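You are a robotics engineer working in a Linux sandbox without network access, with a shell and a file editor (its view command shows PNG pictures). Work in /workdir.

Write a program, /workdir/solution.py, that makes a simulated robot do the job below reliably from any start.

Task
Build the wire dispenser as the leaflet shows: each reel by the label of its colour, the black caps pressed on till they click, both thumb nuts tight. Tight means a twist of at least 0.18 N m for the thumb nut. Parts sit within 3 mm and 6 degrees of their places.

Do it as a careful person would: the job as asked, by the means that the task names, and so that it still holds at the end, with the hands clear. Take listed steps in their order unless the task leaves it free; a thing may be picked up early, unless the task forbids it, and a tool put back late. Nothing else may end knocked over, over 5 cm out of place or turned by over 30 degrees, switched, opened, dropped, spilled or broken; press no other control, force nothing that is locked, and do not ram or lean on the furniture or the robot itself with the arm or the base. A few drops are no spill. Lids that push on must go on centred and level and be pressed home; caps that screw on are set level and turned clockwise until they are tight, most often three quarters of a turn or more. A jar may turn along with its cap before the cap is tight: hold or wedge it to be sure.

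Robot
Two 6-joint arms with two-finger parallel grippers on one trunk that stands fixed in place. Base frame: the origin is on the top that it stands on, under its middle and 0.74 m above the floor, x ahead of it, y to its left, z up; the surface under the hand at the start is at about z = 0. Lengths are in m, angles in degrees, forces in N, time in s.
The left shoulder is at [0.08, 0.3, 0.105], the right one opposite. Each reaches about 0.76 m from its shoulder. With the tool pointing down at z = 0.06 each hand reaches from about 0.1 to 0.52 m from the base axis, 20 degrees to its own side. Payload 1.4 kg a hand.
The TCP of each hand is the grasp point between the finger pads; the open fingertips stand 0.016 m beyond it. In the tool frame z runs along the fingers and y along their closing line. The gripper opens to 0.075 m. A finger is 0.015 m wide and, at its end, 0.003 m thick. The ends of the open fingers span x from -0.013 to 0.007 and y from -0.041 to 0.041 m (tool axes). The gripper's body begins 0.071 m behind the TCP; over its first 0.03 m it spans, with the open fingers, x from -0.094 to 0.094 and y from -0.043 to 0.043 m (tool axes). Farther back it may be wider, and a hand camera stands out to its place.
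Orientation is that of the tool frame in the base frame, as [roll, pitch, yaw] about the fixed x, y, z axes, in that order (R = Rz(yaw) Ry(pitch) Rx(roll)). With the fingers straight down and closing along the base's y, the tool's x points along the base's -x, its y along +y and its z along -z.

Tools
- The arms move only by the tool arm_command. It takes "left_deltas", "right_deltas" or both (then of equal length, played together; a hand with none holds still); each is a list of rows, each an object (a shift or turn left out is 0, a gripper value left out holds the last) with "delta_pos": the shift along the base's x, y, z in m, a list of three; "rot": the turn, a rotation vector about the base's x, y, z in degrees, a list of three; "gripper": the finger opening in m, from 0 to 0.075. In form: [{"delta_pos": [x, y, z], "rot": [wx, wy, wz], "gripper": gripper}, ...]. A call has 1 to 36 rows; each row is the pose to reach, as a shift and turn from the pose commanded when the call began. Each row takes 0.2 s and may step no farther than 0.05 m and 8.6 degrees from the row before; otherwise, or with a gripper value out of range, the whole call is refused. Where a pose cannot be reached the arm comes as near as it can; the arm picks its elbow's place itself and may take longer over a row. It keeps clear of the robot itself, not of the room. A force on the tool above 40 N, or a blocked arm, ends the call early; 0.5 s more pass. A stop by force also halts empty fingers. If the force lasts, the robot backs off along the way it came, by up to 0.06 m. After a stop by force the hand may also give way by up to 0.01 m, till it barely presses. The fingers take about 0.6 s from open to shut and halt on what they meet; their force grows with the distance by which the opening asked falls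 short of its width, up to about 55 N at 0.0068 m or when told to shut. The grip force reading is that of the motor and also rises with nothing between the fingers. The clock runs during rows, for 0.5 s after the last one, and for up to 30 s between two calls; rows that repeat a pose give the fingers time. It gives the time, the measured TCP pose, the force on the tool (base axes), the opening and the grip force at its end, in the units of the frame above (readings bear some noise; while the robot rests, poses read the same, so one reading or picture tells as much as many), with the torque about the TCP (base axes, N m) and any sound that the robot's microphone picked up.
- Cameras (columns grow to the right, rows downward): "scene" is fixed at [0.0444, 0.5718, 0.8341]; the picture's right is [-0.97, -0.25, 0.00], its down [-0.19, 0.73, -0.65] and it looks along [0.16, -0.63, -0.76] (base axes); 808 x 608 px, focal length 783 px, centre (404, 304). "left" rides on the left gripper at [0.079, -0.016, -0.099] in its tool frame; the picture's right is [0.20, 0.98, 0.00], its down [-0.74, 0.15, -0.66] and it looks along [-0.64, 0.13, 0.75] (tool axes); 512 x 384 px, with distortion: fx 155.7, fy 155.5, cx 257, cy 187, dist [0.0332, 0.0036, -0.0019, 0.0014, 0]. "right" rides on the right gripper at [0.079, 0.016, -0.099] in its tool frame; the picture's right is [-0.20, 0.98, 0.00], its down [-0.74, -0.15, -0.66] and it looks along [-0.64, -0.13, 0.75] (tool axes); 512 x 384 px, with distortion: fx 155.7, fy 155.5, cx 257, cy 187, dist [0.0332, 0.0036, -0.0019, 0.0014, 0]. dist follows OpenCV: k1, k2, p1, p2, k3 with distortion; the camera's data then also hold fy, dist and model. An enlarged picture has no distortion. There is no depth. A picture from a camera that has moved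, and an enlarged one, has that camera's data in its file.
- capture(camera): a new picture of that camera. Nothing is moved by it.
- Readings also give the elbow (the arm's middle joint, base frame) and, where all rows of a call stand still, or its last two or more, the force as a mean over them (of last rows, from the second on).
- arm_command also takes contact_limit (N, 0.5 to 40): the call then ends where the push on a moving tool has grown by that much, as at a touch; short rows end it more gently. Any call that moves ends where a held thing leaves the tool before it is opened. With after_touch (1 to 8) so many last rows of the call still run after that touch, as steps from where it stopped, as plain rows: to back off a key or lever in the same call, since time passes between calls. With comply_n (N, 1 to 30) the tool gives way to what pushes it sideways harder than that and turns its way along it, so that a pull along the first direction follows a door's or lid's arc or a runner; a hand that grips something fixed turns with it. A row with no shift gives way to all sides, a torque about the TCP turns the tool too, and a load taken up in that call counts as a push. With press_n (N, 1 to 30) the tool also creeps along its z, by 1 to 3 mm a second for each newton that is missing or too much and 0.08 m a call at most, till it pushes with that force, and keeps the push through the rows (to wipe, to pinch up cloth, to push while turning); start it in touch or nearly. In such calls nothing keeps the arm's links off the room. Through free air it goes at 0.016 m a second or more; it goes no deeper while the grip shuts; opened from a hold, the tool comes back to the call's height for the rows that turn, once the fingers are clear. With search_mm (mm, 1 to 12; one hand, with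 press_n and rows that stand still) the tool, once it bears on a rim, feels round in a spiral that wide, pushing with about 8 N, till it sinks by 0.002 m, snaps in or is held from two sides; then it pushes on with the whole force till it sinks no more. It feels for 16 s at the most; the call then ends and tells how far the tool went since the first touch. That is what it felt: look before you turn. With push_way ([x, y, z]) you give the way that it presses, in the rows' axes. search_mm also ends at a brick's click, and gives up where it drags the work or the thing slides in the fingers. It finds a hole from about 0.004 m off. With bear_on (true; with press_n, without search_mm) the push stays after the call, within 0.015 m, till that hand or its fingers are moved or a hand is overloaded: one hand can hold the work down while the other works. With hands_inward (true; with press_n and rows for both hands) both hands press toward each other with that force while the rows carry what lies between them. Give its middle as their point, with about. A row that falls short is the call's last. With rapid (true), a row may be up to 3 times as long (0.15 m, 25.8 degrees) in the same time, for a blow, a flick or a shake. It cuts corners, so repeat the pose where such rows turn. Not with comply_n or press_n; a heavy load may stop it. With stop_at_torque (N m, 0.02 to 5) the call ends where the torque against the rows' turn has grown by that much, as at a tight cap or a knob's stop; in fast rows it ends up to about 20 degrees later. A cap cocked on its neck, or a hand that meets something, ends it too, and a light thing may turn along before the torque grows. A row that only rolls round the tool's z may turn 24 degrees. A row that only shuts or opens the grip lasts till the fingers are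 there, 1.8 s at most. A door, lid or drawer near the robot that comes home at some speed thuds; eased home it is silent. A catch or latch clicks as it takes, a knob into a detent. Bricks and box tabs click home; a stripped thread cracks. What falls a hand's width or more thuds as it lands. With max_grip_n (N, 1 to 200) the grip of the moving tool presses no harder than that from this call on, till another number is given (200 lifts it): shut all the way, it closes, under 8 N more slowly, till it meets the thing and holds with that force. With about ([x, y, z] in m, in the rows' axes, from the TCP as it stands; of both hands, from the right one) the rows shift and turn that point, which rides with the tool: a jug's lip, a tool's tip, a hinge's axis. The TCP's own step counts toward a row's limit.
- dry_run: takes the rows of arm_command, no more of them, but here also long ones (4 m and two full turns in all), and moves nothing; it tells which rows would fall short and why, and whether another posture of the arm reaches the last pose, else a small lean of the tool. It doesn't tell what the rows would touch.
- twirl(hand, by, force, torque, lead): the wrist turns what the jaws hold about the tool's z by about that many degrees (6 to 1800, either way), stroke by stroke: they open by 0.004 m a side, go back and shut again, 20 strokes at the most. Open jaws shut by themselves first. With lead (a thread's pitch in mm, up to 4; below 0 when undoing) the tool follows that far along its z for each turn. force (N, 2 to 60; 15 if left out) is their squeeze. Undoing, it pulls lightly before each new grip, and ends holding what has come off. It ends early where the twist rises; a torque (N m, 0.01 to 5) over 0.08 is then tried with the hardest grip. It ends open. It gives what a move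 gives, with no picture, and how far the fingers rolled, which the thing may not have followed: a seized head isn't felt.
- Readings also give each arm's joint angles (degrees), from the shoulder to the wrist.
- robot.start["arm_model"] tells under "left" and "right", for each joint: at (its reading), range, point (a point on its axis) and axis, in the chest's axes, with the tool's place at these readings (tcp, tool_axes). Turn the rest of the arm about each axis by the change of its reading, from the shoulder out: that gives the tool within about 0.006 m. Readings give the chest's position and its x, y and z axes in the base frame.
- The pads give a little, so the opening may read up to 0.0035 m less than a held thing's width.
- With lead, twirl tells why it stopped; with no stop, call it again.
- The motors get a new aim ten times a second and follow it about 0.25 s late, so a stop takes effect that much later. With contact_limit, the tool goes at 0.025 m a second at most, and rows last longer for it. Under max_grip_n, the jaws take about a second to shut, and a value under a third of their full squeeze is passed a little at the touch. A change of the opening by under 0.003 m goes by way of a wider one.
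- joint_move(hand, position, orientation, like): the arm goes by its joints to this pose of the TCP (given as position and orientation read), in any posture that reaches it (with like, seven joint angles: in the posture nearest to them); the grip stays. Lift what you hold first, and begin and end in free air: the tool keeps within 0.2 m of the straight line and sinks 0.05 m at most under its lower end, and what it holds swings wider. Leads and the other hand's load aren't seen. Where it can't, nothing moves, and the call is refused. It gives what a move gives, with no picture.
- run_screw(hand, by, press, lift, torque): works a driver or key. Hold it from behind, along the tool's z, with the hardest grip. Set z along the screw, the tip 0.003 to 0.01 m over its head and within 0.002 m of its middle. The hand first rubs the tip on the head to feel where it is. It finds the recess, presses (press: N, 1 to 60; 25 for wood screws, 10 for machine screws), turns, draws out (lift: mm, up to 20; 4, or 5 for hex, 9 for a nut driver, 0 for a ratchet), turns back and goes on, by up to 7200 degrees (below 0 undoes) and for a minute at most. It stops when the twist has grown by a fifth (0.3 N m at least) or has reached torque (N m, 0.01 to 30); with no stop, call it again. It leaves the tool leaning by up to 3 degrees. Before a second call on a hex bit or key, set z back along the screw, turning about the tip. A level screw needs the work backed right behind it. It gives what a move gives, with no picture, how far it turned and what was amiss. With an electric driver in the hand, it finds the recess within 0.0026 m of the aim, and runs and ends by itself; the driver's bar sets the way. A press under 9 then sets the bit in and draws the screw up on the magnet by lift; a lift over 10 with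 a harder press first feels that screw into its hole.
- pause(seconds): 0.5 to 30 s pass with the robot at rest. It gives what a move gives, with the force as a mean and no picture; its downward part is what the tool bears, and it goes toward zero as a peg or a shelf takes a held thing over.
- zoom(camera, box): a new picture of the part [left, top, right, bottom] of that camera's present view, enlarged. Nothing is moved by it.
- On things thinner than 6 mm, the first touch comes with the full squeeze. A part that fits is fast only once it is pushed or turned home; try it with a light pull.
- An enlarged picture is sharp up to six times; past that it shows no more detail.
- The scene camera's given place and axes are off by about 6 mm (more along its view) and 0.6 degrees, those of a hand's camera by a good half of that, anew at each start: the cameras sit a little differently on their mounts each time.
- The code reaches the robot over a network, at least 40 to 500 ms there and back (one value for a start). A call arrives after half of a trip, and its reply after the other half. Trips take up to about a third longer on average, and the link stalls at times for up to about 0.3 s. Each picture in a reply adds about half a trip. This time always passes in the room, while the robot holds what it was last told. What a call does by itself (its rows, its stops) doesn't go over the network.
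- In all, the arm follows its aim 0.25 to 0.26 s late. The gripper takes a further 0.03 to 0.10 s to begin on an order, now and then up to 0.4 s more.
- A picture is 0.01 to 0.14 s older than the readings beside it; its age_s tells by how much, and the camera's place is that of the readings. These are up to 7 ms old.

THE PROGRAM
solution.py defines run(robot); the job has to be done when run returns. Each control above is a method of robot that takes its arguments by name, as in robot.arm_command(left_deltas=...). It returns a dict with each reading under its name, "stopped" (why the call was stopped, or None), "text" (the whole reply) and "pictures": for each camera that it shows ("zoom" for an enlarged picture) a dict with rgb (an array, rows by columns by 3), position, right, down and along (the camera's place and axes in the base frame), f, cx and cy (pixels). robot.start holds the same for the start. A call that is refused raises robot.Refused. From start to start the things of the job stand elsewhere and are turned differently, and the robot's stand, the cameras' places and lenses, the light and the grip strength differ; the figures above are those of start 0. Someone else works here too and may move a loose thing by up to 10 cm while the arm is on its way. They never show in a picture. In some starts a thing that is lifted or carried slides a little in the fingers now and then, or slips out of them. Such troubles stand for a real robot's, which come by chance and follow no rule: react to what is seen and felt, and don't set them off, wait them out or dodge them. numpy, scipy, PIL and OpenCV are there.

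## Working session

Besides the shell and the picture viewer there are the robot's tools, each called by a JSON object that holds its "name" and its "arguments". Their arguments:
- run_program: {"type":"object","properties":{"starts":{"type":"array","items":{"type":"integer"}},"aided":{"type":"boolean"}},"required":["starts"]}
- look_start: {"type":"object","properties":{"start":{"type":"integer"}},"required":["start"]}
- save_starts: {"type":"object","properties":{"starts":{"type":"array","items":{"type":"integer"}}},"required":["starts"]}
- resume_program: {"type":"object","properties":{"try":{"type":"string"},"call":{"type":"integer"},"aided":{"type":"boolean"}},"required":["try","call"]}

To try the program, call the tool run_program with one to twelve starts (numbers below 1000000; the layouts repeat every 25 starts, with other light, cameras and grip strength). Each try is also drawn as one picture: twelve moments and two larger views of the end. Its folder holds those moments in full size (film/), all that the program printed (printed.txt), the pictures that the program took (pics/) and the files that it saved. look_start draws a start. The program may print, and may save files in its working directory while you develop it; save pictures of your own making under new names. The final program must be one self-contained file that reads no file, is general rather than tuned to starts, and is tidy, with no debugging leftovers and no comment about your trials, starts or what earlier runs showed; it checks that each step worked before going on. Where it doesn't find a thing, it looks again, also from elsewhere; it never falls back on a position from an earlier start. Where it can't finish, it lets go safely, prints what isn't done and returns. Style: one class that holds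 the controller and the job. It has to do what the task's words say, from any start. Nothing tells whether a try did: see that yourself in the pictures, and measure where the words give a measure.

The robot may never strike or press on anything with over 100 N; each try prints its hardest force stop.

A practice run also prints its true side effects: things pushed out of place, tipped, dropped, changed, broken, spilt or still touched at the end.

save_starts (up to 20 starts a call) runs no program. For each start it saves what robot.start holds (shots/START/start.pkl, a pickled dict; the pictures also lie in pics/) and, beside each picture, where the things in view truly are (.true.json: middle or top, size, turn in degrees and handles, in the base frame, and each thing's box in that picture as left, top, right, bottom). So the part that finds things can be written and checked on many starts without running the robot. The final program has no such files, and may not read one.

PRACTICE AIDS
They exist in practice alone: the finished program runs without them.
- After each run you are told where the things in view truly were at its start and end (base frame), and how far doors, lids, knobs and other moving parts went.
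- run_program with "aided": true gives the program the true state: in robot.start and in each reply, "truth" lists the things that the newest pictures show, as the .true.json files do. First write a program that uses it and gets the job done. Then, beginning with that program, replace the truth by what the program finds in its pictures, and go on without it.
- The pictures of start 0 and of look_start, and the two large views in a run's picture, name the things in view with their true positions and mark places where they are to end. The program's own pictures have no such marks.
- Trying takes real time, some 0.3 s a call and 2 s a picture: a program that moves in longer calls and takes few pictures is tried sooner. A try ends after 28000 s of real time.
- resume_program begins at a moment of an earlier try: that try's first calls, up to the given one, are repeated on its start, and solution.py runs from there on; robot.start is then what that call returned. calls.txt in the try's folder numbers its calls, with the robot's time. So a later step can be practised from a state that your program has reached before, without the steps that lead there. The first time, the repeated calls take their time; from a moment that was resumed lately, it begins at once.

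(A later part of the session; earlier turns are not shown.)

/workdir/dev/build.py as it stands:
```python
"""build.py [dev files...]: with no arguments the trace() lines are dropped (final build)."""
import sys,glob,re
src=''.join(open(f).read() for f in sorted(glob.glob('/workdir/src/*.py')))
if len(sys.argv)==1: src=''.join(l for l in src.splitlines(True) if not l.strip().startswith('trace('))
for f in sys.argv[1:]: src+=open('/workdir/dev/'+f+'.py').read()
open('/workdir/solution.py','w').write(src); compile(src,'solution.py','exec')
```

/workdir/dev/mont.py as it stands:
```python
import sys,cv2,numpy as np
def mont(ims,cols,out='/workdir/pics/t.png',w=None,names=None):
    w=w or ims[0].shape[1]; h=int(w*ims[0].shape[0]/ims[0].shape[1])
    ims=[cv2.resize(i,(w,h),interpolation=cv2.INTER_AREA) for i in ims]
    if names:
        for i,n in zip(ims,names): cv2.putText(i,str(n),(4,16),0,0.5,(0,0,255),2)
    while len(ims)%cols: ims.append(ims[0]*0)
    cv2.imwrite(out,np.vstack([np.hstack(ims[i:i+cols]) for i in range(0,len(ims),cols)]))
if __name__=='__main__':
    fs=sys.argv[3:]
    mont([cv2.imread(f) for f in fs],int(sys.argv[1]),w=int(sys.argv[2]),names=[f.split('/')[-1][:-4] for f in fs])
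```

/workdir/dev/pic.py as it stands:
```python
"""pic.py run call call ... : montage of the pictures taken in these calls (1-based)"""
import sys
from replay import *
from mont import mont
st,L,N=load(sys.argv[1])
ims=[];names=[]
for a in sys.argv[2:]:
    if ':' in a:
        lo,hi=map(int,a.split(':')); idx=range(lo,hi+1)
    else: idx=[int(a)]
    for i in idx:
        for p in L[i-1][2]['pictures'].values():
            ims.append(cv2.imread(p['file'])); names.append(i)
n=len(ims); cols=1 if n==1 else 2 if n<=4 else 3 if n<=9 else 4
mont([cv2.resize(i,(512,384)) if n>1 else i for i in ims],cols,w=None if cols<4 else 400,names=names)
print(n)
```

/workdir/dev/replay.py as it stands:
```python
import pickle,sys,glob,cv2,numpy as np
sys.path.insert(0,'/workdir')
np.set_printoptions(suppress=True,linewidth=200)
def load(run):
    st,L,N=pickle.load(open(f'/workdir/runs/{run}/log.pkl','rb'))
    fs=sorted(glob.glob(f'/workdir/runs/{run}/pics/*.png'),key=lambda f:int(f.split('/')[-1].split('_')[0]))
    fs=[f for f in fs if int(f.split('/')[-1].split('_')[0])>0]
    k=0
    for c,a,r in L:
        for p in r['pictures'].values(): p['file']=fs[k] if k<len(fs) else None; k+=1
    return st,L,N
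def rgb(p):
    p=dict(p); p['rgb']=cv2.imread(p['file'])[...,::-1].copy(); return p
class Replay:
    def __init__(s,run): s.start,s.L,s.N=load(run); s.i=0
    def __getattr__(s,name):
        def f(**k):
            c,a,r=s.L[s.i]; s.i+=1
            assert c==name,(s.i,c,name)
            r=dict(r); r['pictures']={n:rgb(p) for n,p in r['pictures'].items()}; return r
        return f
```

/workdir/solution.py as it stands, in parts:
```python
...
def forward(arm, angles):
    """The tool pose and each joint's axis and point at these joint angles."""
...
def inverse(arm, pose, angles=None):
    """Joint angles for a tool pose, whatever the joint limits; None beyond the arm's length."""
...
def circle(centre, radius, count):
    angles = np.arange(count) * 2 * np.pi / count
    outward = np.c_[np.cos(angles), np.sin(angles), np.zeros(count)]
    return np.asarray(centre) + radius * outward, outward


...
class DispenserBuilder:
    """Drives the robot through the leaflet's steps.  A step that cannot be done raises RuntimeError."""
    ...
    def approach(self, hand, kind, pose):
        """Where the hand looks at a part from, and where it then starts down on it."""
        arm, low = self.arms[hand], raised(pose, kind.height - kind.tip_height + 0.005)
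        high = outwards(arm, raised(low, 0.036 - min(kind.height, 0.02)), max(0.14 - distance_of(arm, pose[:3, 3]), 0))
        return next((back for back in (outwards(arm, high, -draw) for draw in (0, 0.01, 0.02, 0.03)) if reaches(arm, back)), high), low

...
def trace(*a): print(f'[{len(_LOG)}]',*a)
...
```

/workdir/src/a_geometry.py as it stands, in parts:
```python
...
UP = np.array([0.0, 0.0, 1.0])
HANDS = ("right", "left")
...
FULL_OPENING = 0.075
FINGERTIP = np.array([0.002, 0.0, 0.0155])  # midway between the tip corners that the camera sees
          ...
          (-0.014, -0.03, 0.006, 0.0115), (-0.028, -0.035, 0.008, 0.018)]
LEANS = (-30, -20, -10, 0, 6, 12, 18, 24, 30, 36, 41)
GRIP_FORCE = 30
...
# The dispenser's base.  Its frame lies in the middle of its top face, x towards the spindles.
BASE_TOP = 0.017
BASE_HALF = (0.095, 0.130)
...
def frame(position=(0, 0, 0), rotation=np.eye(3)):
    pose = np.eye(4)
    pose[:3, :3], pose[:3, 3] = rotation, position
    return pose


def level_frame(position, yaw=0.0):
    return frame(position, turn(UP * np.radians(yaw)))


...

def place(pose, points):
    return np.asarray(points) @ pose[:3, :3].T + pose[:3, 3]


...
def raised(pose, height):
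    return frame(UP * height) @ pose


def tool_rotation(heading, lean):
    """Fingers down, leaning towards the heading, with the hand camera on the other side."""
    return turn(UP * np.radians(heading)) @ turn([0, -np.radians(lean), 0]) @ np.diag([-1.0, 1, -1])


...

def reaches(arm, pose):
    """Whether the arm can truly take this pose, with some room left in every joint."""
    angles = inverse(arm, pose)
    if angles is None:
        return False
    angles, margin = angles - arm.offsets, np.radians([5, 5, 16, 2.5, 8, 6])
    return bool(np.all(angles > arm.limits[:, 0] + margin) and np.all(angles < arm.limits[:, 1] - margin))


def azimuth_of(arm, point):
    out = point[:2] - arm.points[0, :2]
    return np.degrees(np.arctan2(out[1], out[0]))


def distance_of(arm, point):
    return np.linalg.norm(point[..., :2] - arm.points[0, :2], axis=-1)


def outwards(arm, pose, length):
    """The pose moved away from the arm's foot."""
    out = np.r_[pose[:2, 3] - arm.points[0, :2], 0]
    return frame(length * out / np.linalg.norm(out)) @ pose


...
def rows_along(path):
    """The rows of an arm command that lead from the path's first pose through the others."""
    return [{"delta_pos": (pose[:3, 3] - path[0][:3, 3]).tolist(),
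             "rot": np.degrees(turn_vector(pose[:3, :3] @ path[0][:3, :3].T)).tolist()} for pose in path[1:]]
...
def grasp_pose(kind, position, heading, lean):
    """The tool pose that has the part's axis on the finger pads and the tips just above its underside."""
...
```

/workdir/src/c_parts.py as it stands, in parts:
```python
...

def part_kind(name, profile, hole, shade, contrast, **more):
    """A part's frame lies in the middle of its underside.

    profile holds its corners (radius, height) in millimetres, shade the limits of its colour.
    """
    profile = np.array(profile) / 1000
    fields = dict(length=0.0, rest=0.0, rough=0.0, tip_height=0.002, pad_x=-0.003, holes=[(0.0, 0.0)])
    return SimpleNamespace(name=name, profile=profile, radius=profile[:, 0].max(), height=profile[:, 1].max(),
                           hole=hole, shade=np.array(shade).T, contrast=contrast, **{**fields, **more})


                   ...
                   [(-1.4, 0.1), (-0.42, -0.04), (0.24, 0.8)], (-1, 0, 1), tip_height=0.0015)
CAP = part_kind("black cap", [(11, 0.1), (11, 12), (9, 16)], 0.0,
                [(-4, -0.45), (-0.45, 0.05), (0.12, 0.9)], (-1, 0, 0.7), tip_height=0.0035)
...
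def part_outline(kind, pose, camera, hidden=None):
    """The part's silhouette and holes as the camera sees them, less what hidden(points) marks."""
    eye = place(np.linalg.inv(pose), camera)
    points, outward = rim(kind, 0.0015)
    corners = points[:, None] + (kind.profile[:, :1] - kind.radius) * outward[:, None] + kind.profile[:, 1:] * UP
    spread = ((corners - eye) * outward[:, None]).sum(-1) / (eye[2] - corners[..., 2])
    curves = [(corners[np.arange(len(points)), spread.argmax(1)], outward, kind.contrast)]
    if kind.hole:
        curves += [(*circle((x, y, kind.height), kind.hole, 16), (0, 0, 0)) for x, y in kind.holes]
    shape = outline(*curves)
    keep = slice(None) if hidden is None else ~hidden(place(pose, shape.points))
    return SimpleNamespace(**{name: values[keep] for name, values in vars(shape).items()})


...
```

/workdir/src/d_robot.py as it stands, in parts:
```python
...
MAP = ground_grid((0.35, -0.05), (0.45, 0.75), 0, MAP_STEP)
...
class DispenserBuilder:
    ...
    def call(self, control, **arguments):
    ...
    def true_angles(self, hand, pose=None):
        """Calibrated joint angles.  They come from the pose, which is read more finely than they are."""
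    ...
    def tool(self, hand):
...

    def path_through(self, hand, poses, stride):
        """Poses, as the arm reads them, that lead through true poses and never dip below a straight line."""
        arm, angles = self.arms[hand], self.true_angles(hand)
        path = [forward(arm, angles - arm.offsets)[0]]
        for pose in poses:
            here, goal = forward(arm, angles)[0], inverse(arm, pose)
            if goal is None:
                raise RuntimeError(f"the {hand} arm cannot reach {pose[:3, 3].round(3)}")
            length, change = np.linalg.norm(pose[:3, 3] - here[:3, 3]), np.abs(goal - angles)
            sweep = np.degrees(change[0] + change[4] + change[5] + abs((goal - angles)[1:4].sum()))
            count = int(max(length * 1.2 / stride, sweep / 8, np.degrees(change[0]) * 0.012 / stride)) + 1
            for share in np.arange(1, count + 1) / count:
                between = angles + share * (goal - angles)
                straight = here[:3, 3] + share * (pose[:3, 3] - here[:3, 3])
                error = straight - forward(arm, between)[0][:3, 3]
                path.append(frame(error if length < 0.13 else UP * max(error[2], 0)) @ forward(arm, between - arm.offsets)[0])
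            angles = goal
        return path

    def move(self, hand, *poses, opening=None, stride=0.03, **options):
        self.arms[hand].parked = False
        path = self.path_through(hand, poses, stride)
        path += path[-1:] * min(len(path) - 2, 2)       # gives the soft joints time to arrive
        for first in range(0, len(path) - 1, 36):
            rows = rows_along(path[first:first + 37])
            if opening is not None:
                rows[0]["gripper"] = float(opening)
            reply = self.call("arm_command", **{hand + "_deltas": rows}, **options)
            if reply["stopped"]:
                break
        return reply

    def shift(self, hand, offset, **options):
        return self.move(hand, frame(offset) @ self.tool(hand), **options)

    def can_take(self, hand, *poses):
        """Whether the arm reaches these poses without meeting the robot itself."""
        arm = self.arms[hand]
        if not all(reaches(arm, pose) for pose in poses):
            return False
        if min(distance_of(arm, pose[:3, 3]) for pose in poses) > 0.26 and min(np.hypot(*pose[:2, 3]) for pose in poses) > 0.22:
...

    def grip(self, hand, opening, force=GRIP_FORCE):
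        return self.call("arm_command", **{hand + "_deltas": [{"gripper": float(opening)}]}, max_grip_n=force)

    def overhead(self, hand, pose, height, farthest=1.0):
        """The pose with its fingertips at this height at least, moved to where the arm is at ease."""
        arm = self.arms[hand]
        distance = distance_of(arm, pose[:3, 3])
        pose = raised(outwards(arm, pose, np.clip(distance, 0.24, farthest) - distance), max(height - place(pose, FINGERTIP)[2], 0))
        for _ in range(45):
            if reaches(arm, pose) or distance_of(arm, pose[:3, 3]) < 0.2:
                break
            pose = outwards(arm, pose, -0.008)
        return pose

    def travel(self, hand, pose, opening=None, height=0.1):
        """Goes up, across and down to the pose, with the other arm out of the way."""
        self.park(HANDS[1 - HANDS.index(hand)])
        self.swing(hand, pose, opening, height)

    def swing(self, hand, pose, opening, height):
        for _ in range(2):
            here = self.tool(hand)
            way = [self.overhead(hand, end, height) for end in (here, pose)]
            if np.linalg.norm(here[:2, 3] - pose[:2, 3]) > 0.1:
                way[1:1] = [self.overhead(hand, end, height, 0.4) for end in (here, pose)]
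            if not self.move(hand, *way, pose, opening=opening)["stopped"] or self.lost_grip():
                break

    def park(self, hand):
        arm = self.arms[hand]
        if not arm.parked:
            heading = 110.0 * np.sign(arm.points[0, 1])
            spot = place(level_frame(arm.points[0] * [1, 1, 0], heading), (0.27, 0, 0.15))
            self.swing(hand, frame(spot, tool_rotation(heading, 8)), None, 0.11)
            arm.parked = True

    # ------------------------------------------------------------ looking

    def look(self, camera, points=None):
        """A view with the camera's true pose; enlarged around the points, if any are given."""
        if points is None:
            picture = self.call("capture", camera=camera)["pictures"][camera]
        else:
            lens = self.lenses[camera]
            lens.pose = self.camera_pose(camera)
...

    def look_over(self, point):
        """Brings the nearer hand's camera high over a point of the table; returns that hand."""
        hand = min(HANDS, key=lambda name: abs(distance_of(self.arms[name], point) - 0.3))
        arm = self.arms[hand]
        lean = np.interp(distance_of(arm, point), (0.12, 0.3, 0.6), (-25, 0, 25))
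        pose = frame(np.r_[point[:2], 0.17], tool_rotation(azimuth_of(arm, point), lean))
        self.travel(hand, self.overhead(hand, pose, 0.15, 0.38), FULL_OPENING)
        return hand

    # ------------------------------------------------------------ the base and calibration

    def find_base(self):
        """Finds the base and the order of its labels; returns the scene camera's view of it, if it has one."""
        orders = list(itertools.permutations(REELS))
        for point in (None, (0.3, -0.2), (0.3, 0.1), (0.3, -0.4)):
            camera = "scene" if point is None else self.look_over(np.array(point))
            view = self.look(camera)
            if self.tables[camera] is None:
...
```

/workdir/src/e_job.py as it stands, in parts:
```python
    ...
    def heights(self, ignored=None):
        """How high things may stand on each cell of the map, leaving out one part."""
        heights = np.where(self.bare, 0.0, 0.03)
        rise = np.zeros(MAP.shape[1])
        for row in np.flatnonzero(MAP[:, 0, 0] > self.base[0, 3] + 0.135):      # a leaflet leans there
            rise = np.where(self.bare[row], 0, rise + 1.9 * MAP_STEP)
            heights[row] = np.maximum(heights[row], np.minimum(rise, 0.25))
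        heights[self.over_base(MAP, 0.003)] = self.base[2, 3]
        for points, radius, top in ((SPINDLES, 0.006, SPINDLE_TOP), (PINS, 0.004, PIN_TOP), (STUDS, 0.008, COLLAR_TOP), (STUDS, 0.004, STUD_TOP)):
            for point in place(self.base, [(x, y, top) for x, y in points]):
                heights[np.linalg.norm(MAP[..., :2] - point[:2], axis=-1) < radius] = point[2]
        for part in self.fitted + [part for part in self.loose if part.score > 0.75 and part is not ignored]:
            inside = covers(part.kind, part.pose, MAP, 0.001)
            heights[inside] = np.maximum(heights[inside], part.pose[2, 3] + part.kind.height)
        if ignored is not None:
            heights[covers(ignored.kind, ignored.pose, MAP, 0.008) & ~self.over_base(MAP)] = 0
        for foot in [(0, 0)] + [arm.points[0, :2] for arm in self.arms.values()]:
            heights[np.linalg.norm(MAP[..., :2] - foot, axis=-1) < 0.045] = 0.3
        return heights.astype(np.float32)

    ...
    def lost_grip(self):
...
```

```bash
cd /workdir
cat > dev/t23.py <<'E'
from replay import *
import solution as S,re,collections
D=[];C=collections.Counter()
for run in ['010_start0','010_start21','010_start7','010_start8']:
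    st,L,N=load(run)
    class R: start=st
    b=S.DispenserBuilder(R()); arm=b.arms['right']
    print(arm.points[0].round(4))
    for n in N:
        if n['what']!='ray': continue
        c,a,r=L[n['call']]; assert c=='dry_run'
        m=re.search(r'fall short: row ([\d, to]+) \(row (\d+): ([^;]*);',r['text'])
        if not m:
            assert 'fall short' not in r['text'],r['text']
            D.append((n['poses'],None,'ok')); C['ok']+=1; continue
        k=int(m.group(2))-4
        why=m.group(3); C[why+('' if k>0 else ' (pre)')]+=1
        if k>0: D.append((n['poses'],k,why))
print(C)
print(np.degrees(arm.limits),arm.points.round(4),arm.axes.round(2),np.degrees(arm.home_angles),arm.home_pose.round(3),sep='\n')
pickle.dump((arm,D),open('rays.pkl','wb'))
E
cd dev; python3 t23.py
```

```text
[ 0.0599 -0.3     0.0643]
[ 0.06   -0.3     0.0642]
[ 0.0601 -0.2999  0.0641]
[ 0.0602 -0.2998  0.0642]
Counter({"the arm would meet the robot's body": 1106, 'joint 4 at its end (1 is at the shoulder)': 152, 'ok': 111, "the arm would meet the robot's body (pre)": 50, 'joint 6 at its end (1 is at the shoulder)': 3, 'joint 4, 6 at its end (1 is at the shoulder)': 2, 'joint 6 at its end (1 is at the shoulder) (pre)': 1})
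[[-148.  173.]
 [ -88.  118.]
 [   2.  175.]
 [ -88.   88.]
 [   2.  178.]
 [-118.  118.]]
[[ 0.0602 -0.2998  0.0642]
 [ 0.0802 -0.2997  0.1051]
 [ 0.1914 -0.2992  0.3446]
 [ 0.4422 -0.2982  0.3714]
 [ 0.4822 -0.2981  0.2976]
 [ 0.443  -0.298   0.2621]]
[[ 0.    0.    1.  ]
 [-0.    1.    0.  ]
 [-0.    1.    0.  ]
 [-0.    1.    0.  ]
 [-1.   -0.   -0.01]
 [ 0.01  0.01 -1.  ]]
[ 0.24 24.91 72.75 81.94 89.59  0.64]
[[-1.     0.007  0.007  0.4  ]
 [ 0.007  1.     0.007 -0.297]
 [-0.007  0.007 -1.     0.131]
 [ 0.     0.     0.     1.   ]]
```

```bash
cd /workdir; cat > dev/t24.py <<'E'
from replay import *
import solution as S
from scipy.optimize import least_squares
arm,D=pickle.load(open('rays.pkl','rb'))
B=[];F=[]
def rec(p):
    q=S.inverse(arm,p)
    if q is None: return None
    _,ax,pts=S.forward(arm,q); return (p,pts[1],pts[2])
for poses,k,why in D:
    if k is not None and 'body' in why:
        p=poses[k].copy(); p[:3,3]=(poses[k][:3,3]+poses[k-1][:3,3])/2; B.append(rec(p)); 
        if k>4: F.append(rec(poses[k-4]))
    else:
        kk=31 if k is None else k-1
        F+= [rec(poses[j]) for j in range(kk,-1,-8)]
B=[b for b in B if b];F=[b for b in F if b]
pack=lambda L:[np.array([x[i] for x in L]) for i in range(3)]
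B,F=pack(B),pack(F)
pickle.dump((B,F),open('rays2.pkl','wb'))
E
cat > dev/t25.py <<'E'
from replay import *
from scipy.optimize import least_squares
B,F=pickle.load(open('rays2.pkl','rb'))
foot=np.array([.06,-.3,0]); 
def seg(P,a,b):
    d=b-a; t=np.clip(((P-a)*d).sum(-1)/(d*d).sum(-1),0,1); return np.linalg.norm(P-a-t[...,None]*d,axis=-1)
def clear(x,D,K):
    T,sh,el=D; sp=x[:4*K].reshape(K,4); o=x[4*K:]
    P=np.einsum('nij,kj->nki',T[:,:3,:3],sp[:,:3])+T[:,None,:3,3]
    z=np.array([0,0,1.])
    d=np.stack([seg(P,foot-z*.1,foot+z*o[0])-o[1],seg(P,sh[:,None],el[:,None])-o[2],seg(P,-z*.1,z*o[3])-o[4],seg(P,z*0,z*1)-o[5],seg(P,foot*[1,-1,1]-z*.1,foot*[1,-1,1]+z*.13)-o[6]],-1)-sp[:,3,None]
    return d
def res(x,K,x0):
    b=clear(x,B,K).reshape(len(B[0]),-1).min(1); f=clear(x,F,K).reshape(len(F[0]),-1).min(1)
    return np.r_[b,np.minimum(f,0),(x-x0)*.05]*1000
best=None
rng=np.random.default_rng(0)
for trial in range(6):
    sp=np.array([(.095,.016,-.1,.025),(0,.04,0,.01),(0,-.04,0,.01),(-.044,.04,-.09,.03),(-.044,-.04,-.09,.03),(-.044,0,-.17,.04),(.11,0,-.1,.02)])
    K=len(sp); x0=np.r_[sp.ravel(),.07,.04,.04,.06,.05,.02,.05]
    s=least_squares(res,x0+rng.normal(0,.01,len(x0))*(trial>0),args=(K,x0),loss='soft_l1',f_scale=3,x_scale=.01,max_nfev=60)
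    d=clear(s.x,B,K); b=d.reshape(len(d),-1).min(1)*1000
    print(round(s.cost),np.percentile(b,[1,5,25,50,75,95,99]).round(1))
    if best is None or s.cost<best.cost: best=s
s=best; print((s.x[:4*K].reshape(K,4)*1000).round(0),(s.x[4*K:]*1000).round(0))
d=clear(s.x,B,K); am=d.reshape(len(d),-1).argmin(1); print(np.bincount(am,minlength=K*5).reshape(K,5))
f=clear(s.x,F,K).reshape(len(F[0]),-1).min(1)*1000; print(np.percentile(f,[.1,1,5]))
b=d.reshape(len(d),-1).min(1)*1000
for i in np.argsort(-b)[:12]: print(b[i].round(1),B[0][i][:3,3].round(3),B[0][i][:3,0].round(2),divmod(am[i],5))
E
cd dev; python3 t24.py; time python3 t25.py
```

```text
15794 [-13.2  -9.3  -4.1   0.1   5.7  19.   28.8]
20670 [-19.8 -11.9  -4.4  -0.1   6.3  27.8  35.3]
19829 [-15.2  -9.9  -4.2  -0.    6.8  27.3  37.8]
20314 [-15.2 -10.5  -4.1  -0.    5.6  28.5  37.8]
19863 [-14.9 -10.1  -4.3  -0.    6.4  27.   37.1]
20187 [-18.9 -10.6  -4.2  -0.1   6.4  27.8  35.9]
[[  74.   20. -110.   32.]
 [   5.   60.  -48.   22.]
 [   1.  -58.  -50.   26.]
 [ -57.   33.  -81.   51.]
 [ -70.  -48.  -70.   33.]
 [ -46.   -9. -171.   33.]
 [  90.   16. -120.   22.]] [-101.  159.   34.   80.   25.  -12.   59.]
[[  5 204  19  11   0]
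 [ 74 121  37   5   7]
 [150 186  14   0   0]
 [ 11  32  41  16  16]
 [  4  11   5   0   7]
 [  0   0   0   0   0]
 [  0 122   4   3   1]]
[-10.7160364   -2.75403497   3.56961287]
38.4 [ 0.042 -0.152  0.07 ] [-0.72 -0.56  0.41] (np.int64(2), np.int64(1))
37.6 [ 0.053 -0.156  0.04 ] [-0.63 -0.66  0.4 ] (np.int64(3), np.int64(2))
35.7 [ 0.136 -0.403  0.07 ] [-0.04  0.98  0.17] (np.int64(2), np.int64(1))
35.3 [ 0.133 -0.413  0.04 ] [0.21 0.91 0.36] (np.int64(2), np.int64(0))
35.1 [ 0.118 -0.414  0.07 ] [0.11 0.98 0.14] (np.int64(2), np.int64(1))
35.1 [ 0.135 -0.403  0.07 ] [0.03 0.97 0.24] (np.int64(2), np.int64(1))
34.6 [ 0.128 -0.416  0.04 ] [0.23 0.94 0.25] (np.int64(2), np.int64(0))
33.7 [ 0.059 -0.171  0.07 ] [-0.47 -0.86  0.17] (np.int64(0), np.int64(1))
30.6 [0.066 0.129 0.018] [-0.99  0.07  0.09] (np.int64(1), np.int64(4))
30.2 [ 0.053 -0.146  0.04 ] [-0.81 -0.58  0.01] (np.int64(2), np.int64(1))
29.4 [ 0.04  -0.137  0.04 ] [ 0.93  0.02 -0.37] (np.int64(1), np.int64(0))
28.8 [ 0.053 -0.146  0.04 ] [-0.82 -0.24  0.51] (np.int64(2), np.int64(0))
real	3m37.122s
user	3m58.131s
sys	0m7.557s
```

```bash
cd /workdir; cat > dev/t25.py <<'E'
from replay import *
from scipy.optimize import least_squares
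B,F=pickle.load(open('rays2.pkl','rb')); F=[f[::3] for f in F]
foot=np.array([.06,-.3,0]); z=np.array([0,0,1.]); y=np.array([0,1.,0])
def seg(P,a,b):
    d=b-a; t=np.clip(((P-a)*d).sum(-1)/(d*d).sum(-1),0,1); return np.linalg.norm(P-a-t[...,None]*d,axis=-1)
def clear(x,D,K):
    T,sh,el=D; sp=x[:4*K].reshape(K,4); o=x[4*K:]
    P=np.einsum('nij,kj->nki',T[:,:3,:3],sp[:,:3])+T[:,None,:3,3]
    Q=P.copy(); Q[...,1]=-np.abs(Q[...,1])
    return np.stack([seg(Q,foot,foot+z*o[0])-o[1],seg(P,sh[:,None],el[:,None])-o[2],seg(P,z*0,z*o[3])-o[4],seg(Q,foot-y*o[5]+z*o[7],foot+y*o[5]+z*o[7])-o[6]],-1)-sp[:,3,None]
def res(x,K,x0):
    b=clear(x,B,K).reshape(len(B[0]),-1).min(1); f=clear(x,F,K).reshape(len(F[0]),-1).min(1)
    return np.r_[b,np.minimum(f,0),(x-x0)*.1]*1000
sp=np.array([(.085,.018,-.113,.028),(0,.045,0.005,.01),(0,-.045,0.005,.01),(.003,.059,-.05,.024),(.003,-.059,-.05,.024),(-.06,.04,-.075,.04),(-.06,-.04,-.075,.04)])
K=len(sp); x0=np.r_[sp.ravel(),.1,.045,.034,.08,.04,.06,.05,0]
s=least_squares(res,x0,args=(K,x0),loss='soft_l1',f_scale=3,x_scale=.01,max_nfev=50)
print((s.x[:4*K].reshape(K,4)*1000).round(0),(s.x[4*K:]*1000).round(0))
d=clear(s.x,B,K); am=d.reshape(len(d),-1).argmin(1); print(np.bincount(am,minlength=K*4).reshape(K,4))
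b=d.reshape(len(d),-1).min(1)*1000; print(np.percentile(b,[1,5,25,50,75,95,99]).round(1))
f=clear(s.x,F,K).reshape(len(F[0]),-1).min(1)*1000; print(np.percentile(f,[.1,1,5]))
for i in np.argsort(-b)[:8]: print(b[i].round(1),B[0][i][:3,3].round(3),B[0][i][:3,0].round(2),am[i]//4,am[i]%4)
E
cd dev; time python3 t25.py
```

```text
[[  80.   19. -119.   22.]
 [  -5.   33.    1.   20.]
 [  -2.  -36.    1.   16.]
 [   1.   56.  -60.   15.]
 [  -1.  -53.  -61.   19.]
 [ -49.   28.  -71.   44.]
 [ -52.  -39.  -65.   31.]] [122.  47.  41.  92.  33.  70.  39.  45.]
[[ 12 227  29  18]
 [  0  43  28  83]
 [  6  54   2  75]
 [  4  68  32  57]
 [  3 130  14  76]
 [  0  27  45  31]
 [  0  16   4  22]]
[-10.7  -7.1  -2.3   0.    2.4   6.9  29.6]
[-4.78886072 -1.82828929  7.73605186]
73.5 [0.096 0.    0.16 ] [-0.89  0.08 -0.45] 2 2
59.2 [ 0.103 -0.044  0.12 ] [-0.89  0.3  -0.34] 0 2
46.1 [ 0.059 -0.047  0.16 ] [ 0.64 -0.75 -0.19] 1 2
44.0 [0.073 0.051 0.07 ] [-0.9  -0.43  0.01] 2 2
41.8 [ 0.133 -0.01   0.12 ] [-0.88 -0.12 -0.47] 0 2
41.2 [ 0.088 -0.033  0.12 ] [-0.97 -0.11 -0.19] 1 2
36.0 [ 0.051 -0.046  0.16 ] [ 0.32 -0.88 -0.35] 1 2
35.2 [ 0.051 -0.045  0.16 ] [-1.   -0.04 -0.06] 1 2
real	0m19.462s
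user	0m22.916s
sys	0m1.326s
```

```bash
cd /workdir
cd dev; python3 pic.py 009_start21 988 989 952 996 998 1003; python3 - <<'E'
from replay import *
st,L,N=load('009_start21')
for i in (994,995,997): print(L[i-1][1] if i!=994 else '', L[i-1][2]['text'][:1400]); print()
E
```

```text
6
 time: 1244.3
left_position: [-0.0318, 0.5515, 0.1514]
left_orientation: [-179.5, 7.4, -71.4]
left_ft_force: [0.6, -0.4, 0.3]
left_mean force: [0.01, -0.05, -0.01]
left_moment: [-0.02, 0.01, 0.0]
left_width: 0.0275
left_grasp_force: 0.0
left_joint angles: [-110.3, 2.1, 0.0, 95.5, 75.0, 89.3, -1.6]
left_elbow: [0.0516, 0.328, 0.3692]
right_position: [0.3219, -0.0424, 0.0708]
right_orientation: [-179.5, 0.2, -122.4]
right_ft_force: [2.7, 2.2, 4.5]
right_mean force: [2.32, 2.24, 6.13]
right_moment: [0.02, 0.03, 0.03]
right_width: 0.024
right_grasp_force: 26.3
right_joint angles: [46.1, 31.4, 0.0, 76.7, 71.6, 90.5, -11.4]
right_elbow: [0.1669, -0.1858, 0.3308]
right joints allow a turn about the tool's z of: [130.0, -110.0]
chest position: [-0.0, 0.0, 0.1051]
chest axes: [[1.0, 0.0, 0.0], [0.0, 1.0, 0.0], [0.0, 0.0, 1.0]]
stops so far: 1, the hardest at 40 N

{'hand': 'right', 'by': 1080, 'force': 20, 'torque': 0.26, 'lead': 1} time: 1310.9
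left_position: [-0.0318, 0.5516, 0.1514]
left_orientation: [-179.5, 7.4, -71.4]
left_ft_force: [-0.7, -0.6, -0.6]
left_mean force: [0.07, 0.02, -0.12]
left_moment: [0.01, -0.03, 0.0]
left_width: 0.0275
left_grasp_force: 0.0
left_joint angles: [-110.3, 2.1, 0.0, 95.5, 75.0, 89.3, -1.6]
left_elbow: [0.0516, 0.328, 0.3692]
right_position: [0.3247, -0.0423, 0.06]
right_orientation: [179.3, 0.9, 106.9]
right_ft_force: [1.9, 1.5, 0.4]
right_mean force: [0.86, 0.29, 0.59]
right_moment: [0.0, 0.0, 0.03]
right_width: 0.0383
right_grasp_force: 0.1
right_joint angles: [38.4, 18.5, 0.0, 97.7, 63.4, 91.1, 111.5]
right_elbow: [0.1418, -0.2341, 0.3551]
chest position: [-0.0, 0.0, 0.1051]
chest axes: [[1.0, 0.0, 0.0], [0.0, 1.0, 0.0], [0.0, 0.0, 1.0]]
stops so far: 1, the hardest at 40 N
fingers rolled: 291.0
strokes: 9

{'hand': 'right', 'by': 1080, 'force': 20, 'torque': 0.26, 'lead': 1} time: 1369.4
left_position: [-0.0318, 0.5516, 0.1514]
left_orientation: [-179.5, 7.4, -71.3]
left_ft_force: [0.4, -0.3, -0.3]
left_moment: [-0.01, -0.01, 0.01]
left_width: 0.0275
left_grasp_force: 0.0
left_joint angles: [-110.3, 2.1, 0.0, 95.5, 75.0, 89.3, -1.6]
left_elbow: [0.0516, 0.328, 0.3692]
right_position: [0.3268, -0.0475, 0.0563]
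right_orientation: [179.2, 1.2, 100.8]
right_ft_force: [-0.1, 0.5, 0.6]
right_moment: [-0.07, -0.01, 0.04]
right_width: 0.0252
right_grasp_force: 17.5
right_joint angles: [37.9, 17.6, 0.0, 99.7, 62.5, 91.4, 117.1]
right_elbow: [0.1373, -0.2371, 0.3554]
chest position: [-0.0, 0.0, 0.1051]
chest axes: [[1.0, 0.0, 0.0], [0.0, 1.0, 0.0], [0.0, 0.0, 1.0]]
stops so far: 1, the hardest at 40 N
fingers rolled: 160.0
strokes: 6
stopped: the arm has no room for the strokes
```

View /workdir/pics/t.png

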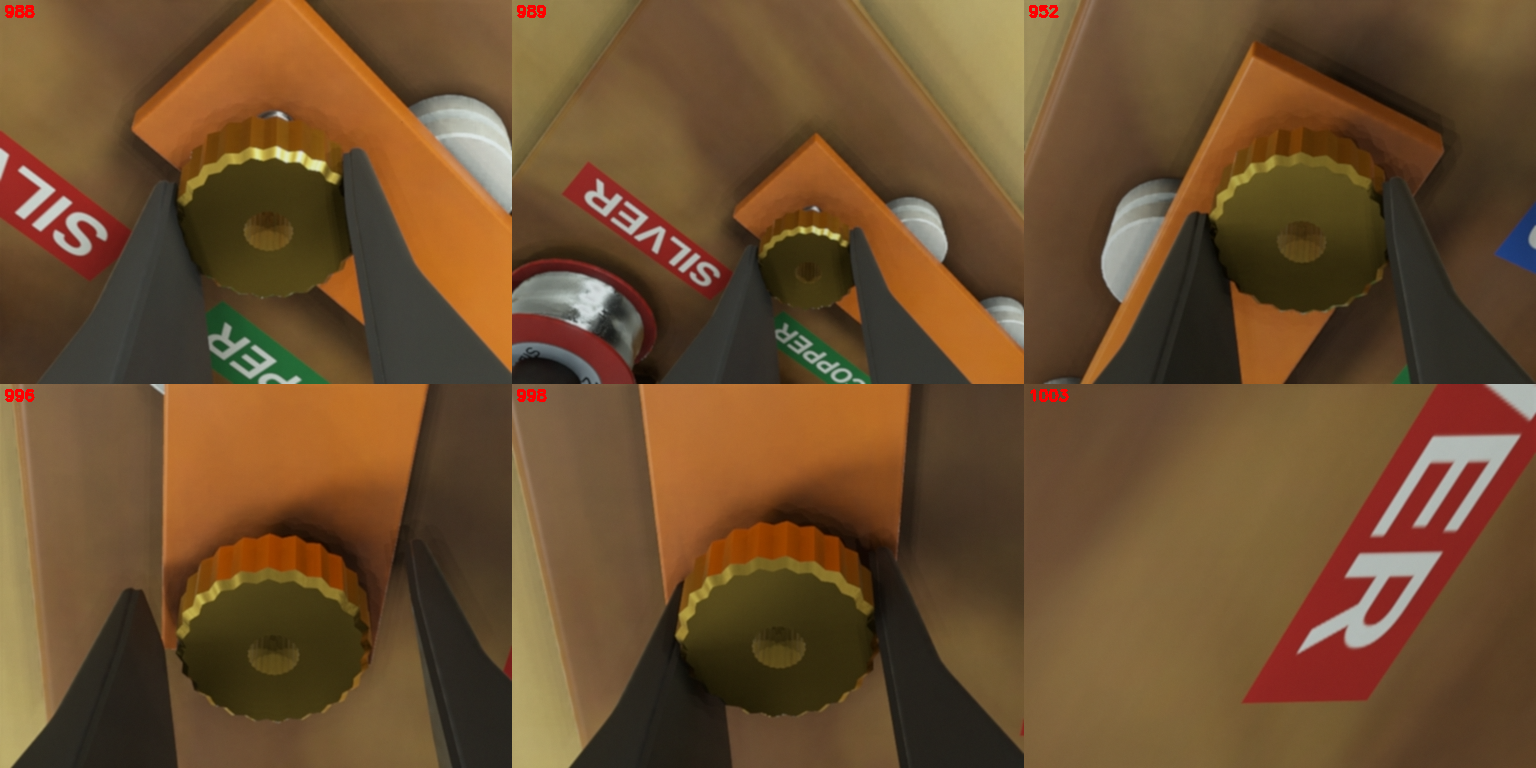

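```bash
cd /workdir/dev; python3 - <<'E'
from replay import *
st,L,N=load('009_start0')
print([ (i+1,c[0],a.get('camera','')[:1]) for i,(c,a,r) in enumerate(L) if i>214 and c in('zoom','capture')])
for i,(c,a,r) in enumerate(L):
    if i>215 and c=='zoom': print(i+1,a,r['pictures']['zoom']['position'])
E
```

```text
[(216, 'z', 's'), (218, 'z', 'r'), (220, 'z', 'r'), (224, 'z', 'l'), (226, 'z', 'l'), (231, 'z', 'r'), (233, 'z', 'r'), (235, 'z', 'r'), (241, 'z', 'l'), (247, 'z', 'r'), (252, 'z', 'l'), (257, 'z', 'r'), (259, 'z', 'r'), (261, 'z', 'r'), (266, 'z', 'l'), (268, 'z', 'l')]
218 {'camera': 'right', 'box': [169, 53, 399, 225]} [ 0.129  -0.4034  0.2709]
220 {'camera': 'right', 'box': [136, 0, 402, 199]} [ 0.2953 -0.4649  0.262 ]
224 {'camera': 'left', 'box': [13, 0, 499, 365]} [0.1114 0.4485 0.2657]
226 {'camera': 'left', 'box': [129, 0, 405, 207]} [0.2637 0.3228 0.2717]
231 {'camera': 'right', 'box': [94, 0, 424, 248]} [ 0.2728 -0.1447  0.2634]
233 {'camera': 'right', 'box': [113, 0, 391, 209]} [ 0.2728 -0.3023  0.2691]
235 {'camera': 'right', 'box': [13, 0, 499, 365]} [ 0.2659 -0.306   0.272 ]
241 {'camera': 'left', 'box': [0, 0, 295, 222]} [0.2092 0.2728 0.2684]
247 {'camera': 'right', 'box': [255, 0, 512, 193]} [ 0.1982 -0.2444  0.2702]
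252 {'camera': 'left', 'box': [99, 0, 409, 232]} [0.2744 0.1694 0.2617]
257 {'camera': 'right', 'box': [177, 69, 347, 196]} [ 0.312  -0.3994  0.2353]
259 {'camera': 'right', 'box': [183, 67, 373, 209]} [ 0.3089 -0.1854  0.2388]
261 {'camera': 'right', 'box': [153, 39, 369, 200]} [ 0.3412 -0.2969  0.2408]
266 {'camera': 'left', 'box': [154, 49, 354, 198]} [0.3298 0.318  0.242 ]
268 {'camera': 'left', 'box': [143, 69, 331, 211]} [0.3132 0.2058 0.2359]
```

```bash
cd /workdir/dev; python3 pic.py 009_start0 224 241 247 231
```

```text
4
```

View /workdir/pics/t.png

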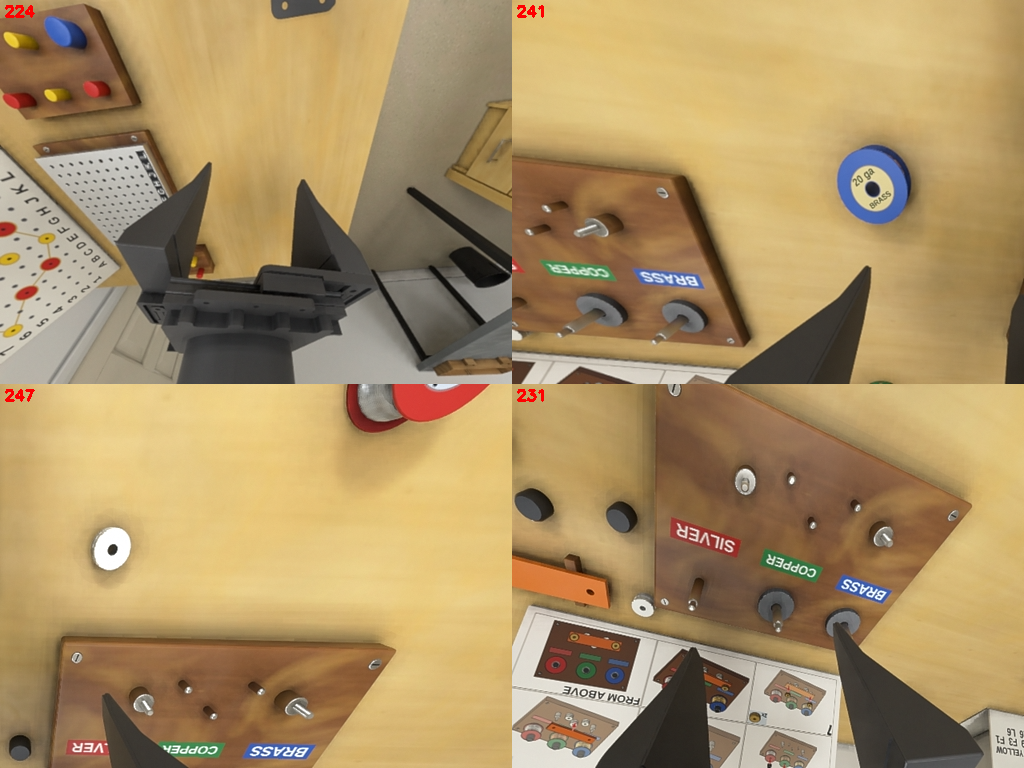

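```bash
cd /workdir; cp -r src src_v1; python3 - <<'E'
import re
def sub(f,old,new):
    s=open(f).read(); assert s.count(old)==1,(f,old[:60],s.count(old)); open(f,'w').write(s.replace(old,new))
def between(f,a,b,new):
    s=open(f).read(); i=s.index(a); j=s.index(b,i); open(f,'w').write(s[:i]+new+s[j:])
A,C,D,J='src/a_geometry.py','src/c_parts.py','src/d_robot.py','src/e_job.py'
sub(A,'BASE_TOP = 0.017','BASE_TOP = 0.018')
sub(A,'LEANS = (-30','''HAND_BALLS = np.array([(0.08, 0.019, -0.119, 0.022)] + [                          # x, y, z, radius; the right hand
    (x, side * y, z, radius) for side in (-1, 1)
    for x, y, z, radius in ((-0.004, 0.035, 0.001, 0.018), (0, 0.055, -0.06, 0.017), (-0.05, 0.033, -0.068, 0.038))])
WIND_UP = np.radians([0.3, -1.0, -0.9, 1.6, 1.2, 1.6])      # more than each joint's play; it lifts the tool
JOINT_MARGIN = np.radians([5, 5, 16, 2.5, 8, 6])
LEANS = (-30''')
between(A,'def reaches(arm, pose):','def azimuth_of','''def within_limits(arm, angles):
    return np.clip(angles, arm.limits[:, 0] + JOINT_MARGIN + arm.offsets, arm.limits[:, 1] - JOINT_MARGIN + arm.offsets)


def reaches(arm, pose):
    """Whether the arm can truly take this pose, with some room left in every joint."""
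    angles = inverse(arm, pose)
    return angles is not None and np.allclose(angles, within_limits(arm, angles))


def clearance(arm, pose):
    """How far the hand keeps from the robot's own body at this pose; -inf if it is out of reach."""
    if not reaches(arm, pose):
        return -np.inf
    read, _, joints = forward(arm, inverse(arm, pose) - arm.offsets)
    balls = place(read, HAND_BALLS[:, :3] * [1, -np.sign(joints[0, 1]), 1])
    rods = [(joints[1], joints[2], 0.041), (0 * UP, 0.3 * UP, 0.033)]           # the upper arm and the trunk
    for foot in joints[0] * np.array([[1, 1, 0], [1, -1, 0]]):
        rods += [(foot, foot + 0.122 * UP, 0.047), (foot + [0, -0.07, 0.045], foot + [0, 0.07, 0.045], 0.039)]
    gaps = []
    for start, end, radius in rods:
        share = np.clip((balls - start) @ (end - start) / np.sum((end - start) ** 2), 0, 1)
        gaps.append(np.linalg.norm(balls - start - np.outer(share, end - start), axis=1) - radius - HAND_BALLS[:, 3])
    return np.min(gaps)


''')
sub(C,'''CAP = part_kind("black cap", [(11, 0.1), (11, 12), (9, 16)], 0.0,''','''CAP = part_kind("black cap", [(11, 0.1), (11, 12), (9, 16)], 0.009,''')
s=open(C).read().replace('profile, hole, shade','profile, ring, shade').replace('hole=hole','ring=ring').replace('''    if kind.hole:
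        curves += [(*circle((x, y, kind.height), kind.hole, 16), (0, 0, 0)) for x, y in kind.holes]
''','''    curves += [(*circle((x, y, kind.height), kind.ring, max(int(kind.ring * 4000), 16)), (0, 0, 0)) for x, y in kind.rings]
''').replace('holes=','rings=').replace('shade the limits of its colour.','shade the limits of its colour,\n    and ring the radius of a circle that shows on its top.').replace("silhouette and holes","silhouette and rings")
open(C,'w').write(s)

between(D,'    def path_through(','    def grip(','''    def path_through(self, hand, poses, stride):
        """Poses, as the arm reads them, that lead through true poses and never dip below a straight line."""
        arm, angles = self.arms[hand], self.true_angles(hand)
        path = [forward(arm, angles - arm.offsets)[0]]
        for pose in poses:
            here, goal = forward(arm, angles)[0], inverse(arm, pose)
            if goal is None:
                raise RuntimeError(f"the {hand} arm cannot reach {pose[:3, 3].round(3)}")
            straight, count = pose[:3, 3] - here[:3, 3], 1
            while True:
                steps = [path[-1]]
                for share in np.arange(1, count + 1) / count:
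                    between = angles + share * (goal - angles)
                    error = here[:3, 3] + share * straight - forward(arm, between)[0][:3, 3]
                    error = error if np.linalg.norm(straight) < 0.13 else UP * max(error[2], 0)
                    steps.append(frame(error) @ forward(arm, between - arm.offsets)[0])
                excess = max(max(np.linalg.norm((b - a)[:3, 3]) / stride, angle_between(a, b) / 8) for a, b in zip(steps, steps[1:]))
                if excess <= 1 and (count > 1 or np.abs(goal - angles).max() < 0.5):
                    break
                count = int(count * max(excess, 1)) + 1
            path, angles = path + steps[1:], goal
        return path

    def move(self, hand, *poses, opening=None, stride=0.04, exact=False, **options):
        """Moves through the poses.

        An exact move ends with every joint turning its usual way, so that friction holds the
        tool back by the same amount each time and drops out of the next move.
        """
        arm = self.arms[hand]
        arm.parked = False
        if exact:
            goal = inverse(arm, poses[-1])
            poses = (*poses[:-1], *(forward(arm, goal + share * WIND_UP)[0] for share in (1, 1, 0.6, 0.3, 0.1, 0)))
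        path = self.path_through(hand, poses, stride)
        path += path[-1:] * 3                   # gives the soft joints time to arrive
        for first in range(0, len(path) - 1, 36):
            rows = rows_along(path[first:first + 37])
            if opening is not None:
                rows[0]["gripper"] = float(opening)
            reply = self.call("arm_command", **{hand + "_deltas": rows}, **options)
            if reply["stopped"] or "out of reach" in reply["text"]:
                break
        return reply

    def shift(self, hand, offset, **options):
        return self.move(hand, frame(offset) @ self.tool(hand), **options)

    def miss(self, hand, pose):
        """Where the fingertips are, from where the pose puts them."""
        return place(self.tool(hand), FINGERTIP) - place(pose, FINGERTIP)

    def settle(self, hand, pose, tolerance, tries=3):
        """Comes down on a pose in free air; tells whether the fingertips ended near it."""
        for _ in range(tries):
            self.move(hand, pose, stride=0.02, exact=True)
            trace("    settle", (self.miss(hand, pose) * 1000).round(1))
            if np.linalg.norm(self.miss(hand, pose) * [1, 1, 0.5]) < tolerance:
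                break
        return np.linalg.norm(self.miss(hand, pose)) < 0.004

''')
between(D,'    def overhead(','    # ------------------------------------------------------------ looking','''    def overhead(self, hand, pose, height, farthest=1.0):
        """The pose with its fingertips at this height at least, changed so that the arm takes it with ease."""
        arm = self.arms[hand]
        distance = distance_of(arm, pose[:3, 3])
        pose = raised(outwards(arm, pose, np.clip(distance, 0.24, farthest) - distance), max(height - place(pose, FINGERTIP)[2], 0))
        while distance_of(arm, pose[:3, 3]) > 0.3 and not reaches(arm, pose):
            pose = outwards(arm, pose, -0.008)
        return forward(arm, within_limits(arm, inverse(arm, pose)))[0]

    def travel(self, hand, pose, opening=None, height=0.09):
        """Goes up, across and down to the pose, with the other arm out of the way."""
        self.park(HANDS[1 - HANDS.index(hand)])
        self.swing(hand, pose, opening, height)

    def swing(self, hand, pose, opening, height):
        for _ in range(2):
            here = self.tool(hand)
            way = [self.overhead(hand, end, height) for end in (here, pose)]
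            if np.linalg.norm(here[:2, 3] - pose[:2, 3]) > 0.1:
                way[1:1] = [self.overhead(hand, end, height, 0.4) for end in (here, pose)]
            self.move(hand, *way, pose, opening=opening, exact=True)
            if np.linalg.norm(self.miss(hand, pose)) < 0.02 or self.lost_grip():
                break

    def park(self, hand):
        arm = self.arms[hand]
        if not arm.parked:
            heading = 110.0 * np.sign(arm.points[0, 1])
            spot = place(level_frame(arm.points[0] * [1, 1, 0], heading), (0.35, 0, 0.15))
            self.swing(hand, frame(spot, tool_rotation(heading, 10)), None, 0.11)
            arm.parked = True

''')
sub(A,'def place(pose, points):','''def angle_between(pose, other):
    return np.degrees(np.arccos(np.clip((np.sum(pose[:3, :3] * other[:3, :3]) - 1) / 2, -1, 1)))


def place(pose, points):''')
between(D,'    def look_over(','    # ------------------------------------------------------------ the base and cal','''    def look_over(self, point):
        """Brings the nearer hand's camera high over a point of the table; returns that hand."""
        hand = min(HANDS, key=lambda name: abs(distance_of(self.arms[name], point) - 0.3))
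        arm = self.arms[hand]
        distance, azimuth = distance_of(arm, point), azimuth_of(arm, point)
        pose = frame(np.r_[point[:2], 0.14], tool_rotation(azimuth, np.interp(distance, (0.3, 0.6), (4, 25))))
        self.travel(hand, self.overhead(hand, pose, 0.12, 0.38), FULL_OPENING)
        return hand

''')
sub(J,'''        for foot in [(0, 0)] + [arm.points[0, :2] for arm in self.arms.values()]:
            heights[np.linalg.norm(MAP[..., :2] - foot, axis=-1) < 0.045] = 0.3
''','')
E
cat > dev/t26.py <<'E'
from replay import *
import solution as S
st,L,N=load('009_start8')
class R: start=st
b=S.DispenserBuilder(R()); b.arms=N[-1]['arms']; arm=b.arms['right']
for p,h,l in (((.1635,-.298,0),-59,0),((.1635,-.298,0),94,0),((.1635,-.298,0),63,-10),((.1635,-.298,0),-45,0)):
    print(h,l,[round(S.clearance(arm,S.raised(S.grasp_pose(S.CAP,np.array(p),h,l),z))*1000,1) for z in (0,.02,.04)])
for i in (1556,1557): b.reading=L[i-1][2]; print(S.clearance(arm,b.tool('right')),b.tool('right')[:3,3])
arm=b.arms['right']
print('best clearance map, right arm (rows x, cols y)')
ys=np.arange(-.44,.02,.03); print('     ',' '.join(f'{y:5.2f}' for y in ys))
for x in np.arange(.08,.2,.015):
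    row=[]
    for y in ys:
        az=S.azimuth_of(arm,np.array([x,y])); 
        row.append(max(min(S.clearance(arm,S.raised(S.grasp_pose(S.WASHER,np.array([x,y,0]),az+s,l),z)) for z in (0,.012)) for s in range(-105,106,15) for l in (-40,-30,-20,-10,0)))
    print(f'{x:.3f}',' '.join(f'{v*1000:5.0f}' for v in row))
E
python3 dev/build.py; cd dev; time python3 t26.py
```

```text
-59 0 [np.float64(-10.0), np.float64(-15.8), np.float64(-12.5)]
94 0 [np.float64(-19.0), np.float64(-26.2), np.float64(-21.8)]
63 -10 [np.float64(0.4), np.float64(-4.5), np.float64(-2.2)]
-45 0 [np.float64(0.3), np.float64(-4.4), np.float64(-1.9)]Traceback (most recent call last):
  File "/workdir/dev/t26.py", line 8, in <module>
    for i in (1556,1557): b.reading=L[i-1][2]; print(S.clearance(arm,b.tool('right')),b.tool('right')[:3,3])
                                                                     ~~~~~~^^^^^^^^^
  File "/workdir/solution.py", line 581, in tool
    return forward(self.arms[hand], self.true_angles(hand))[0]
                                    ~~~~~~~~~~~~~~~~^^^^^^
  File "/workdir/solution.py", line 576, in true_angles
    arm, coarse = self.arms[hand], np.radians(self.reading[hand + "_joint angles"])[JOINTS]
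                                              ~~~~~~~~~~~~^^^^^^^^^^^^^^^^^^^^^^^^
KeyError: 'right_joint angles'

real	0m1.690s
user	0m1.310s
sys	0m0.392s
```

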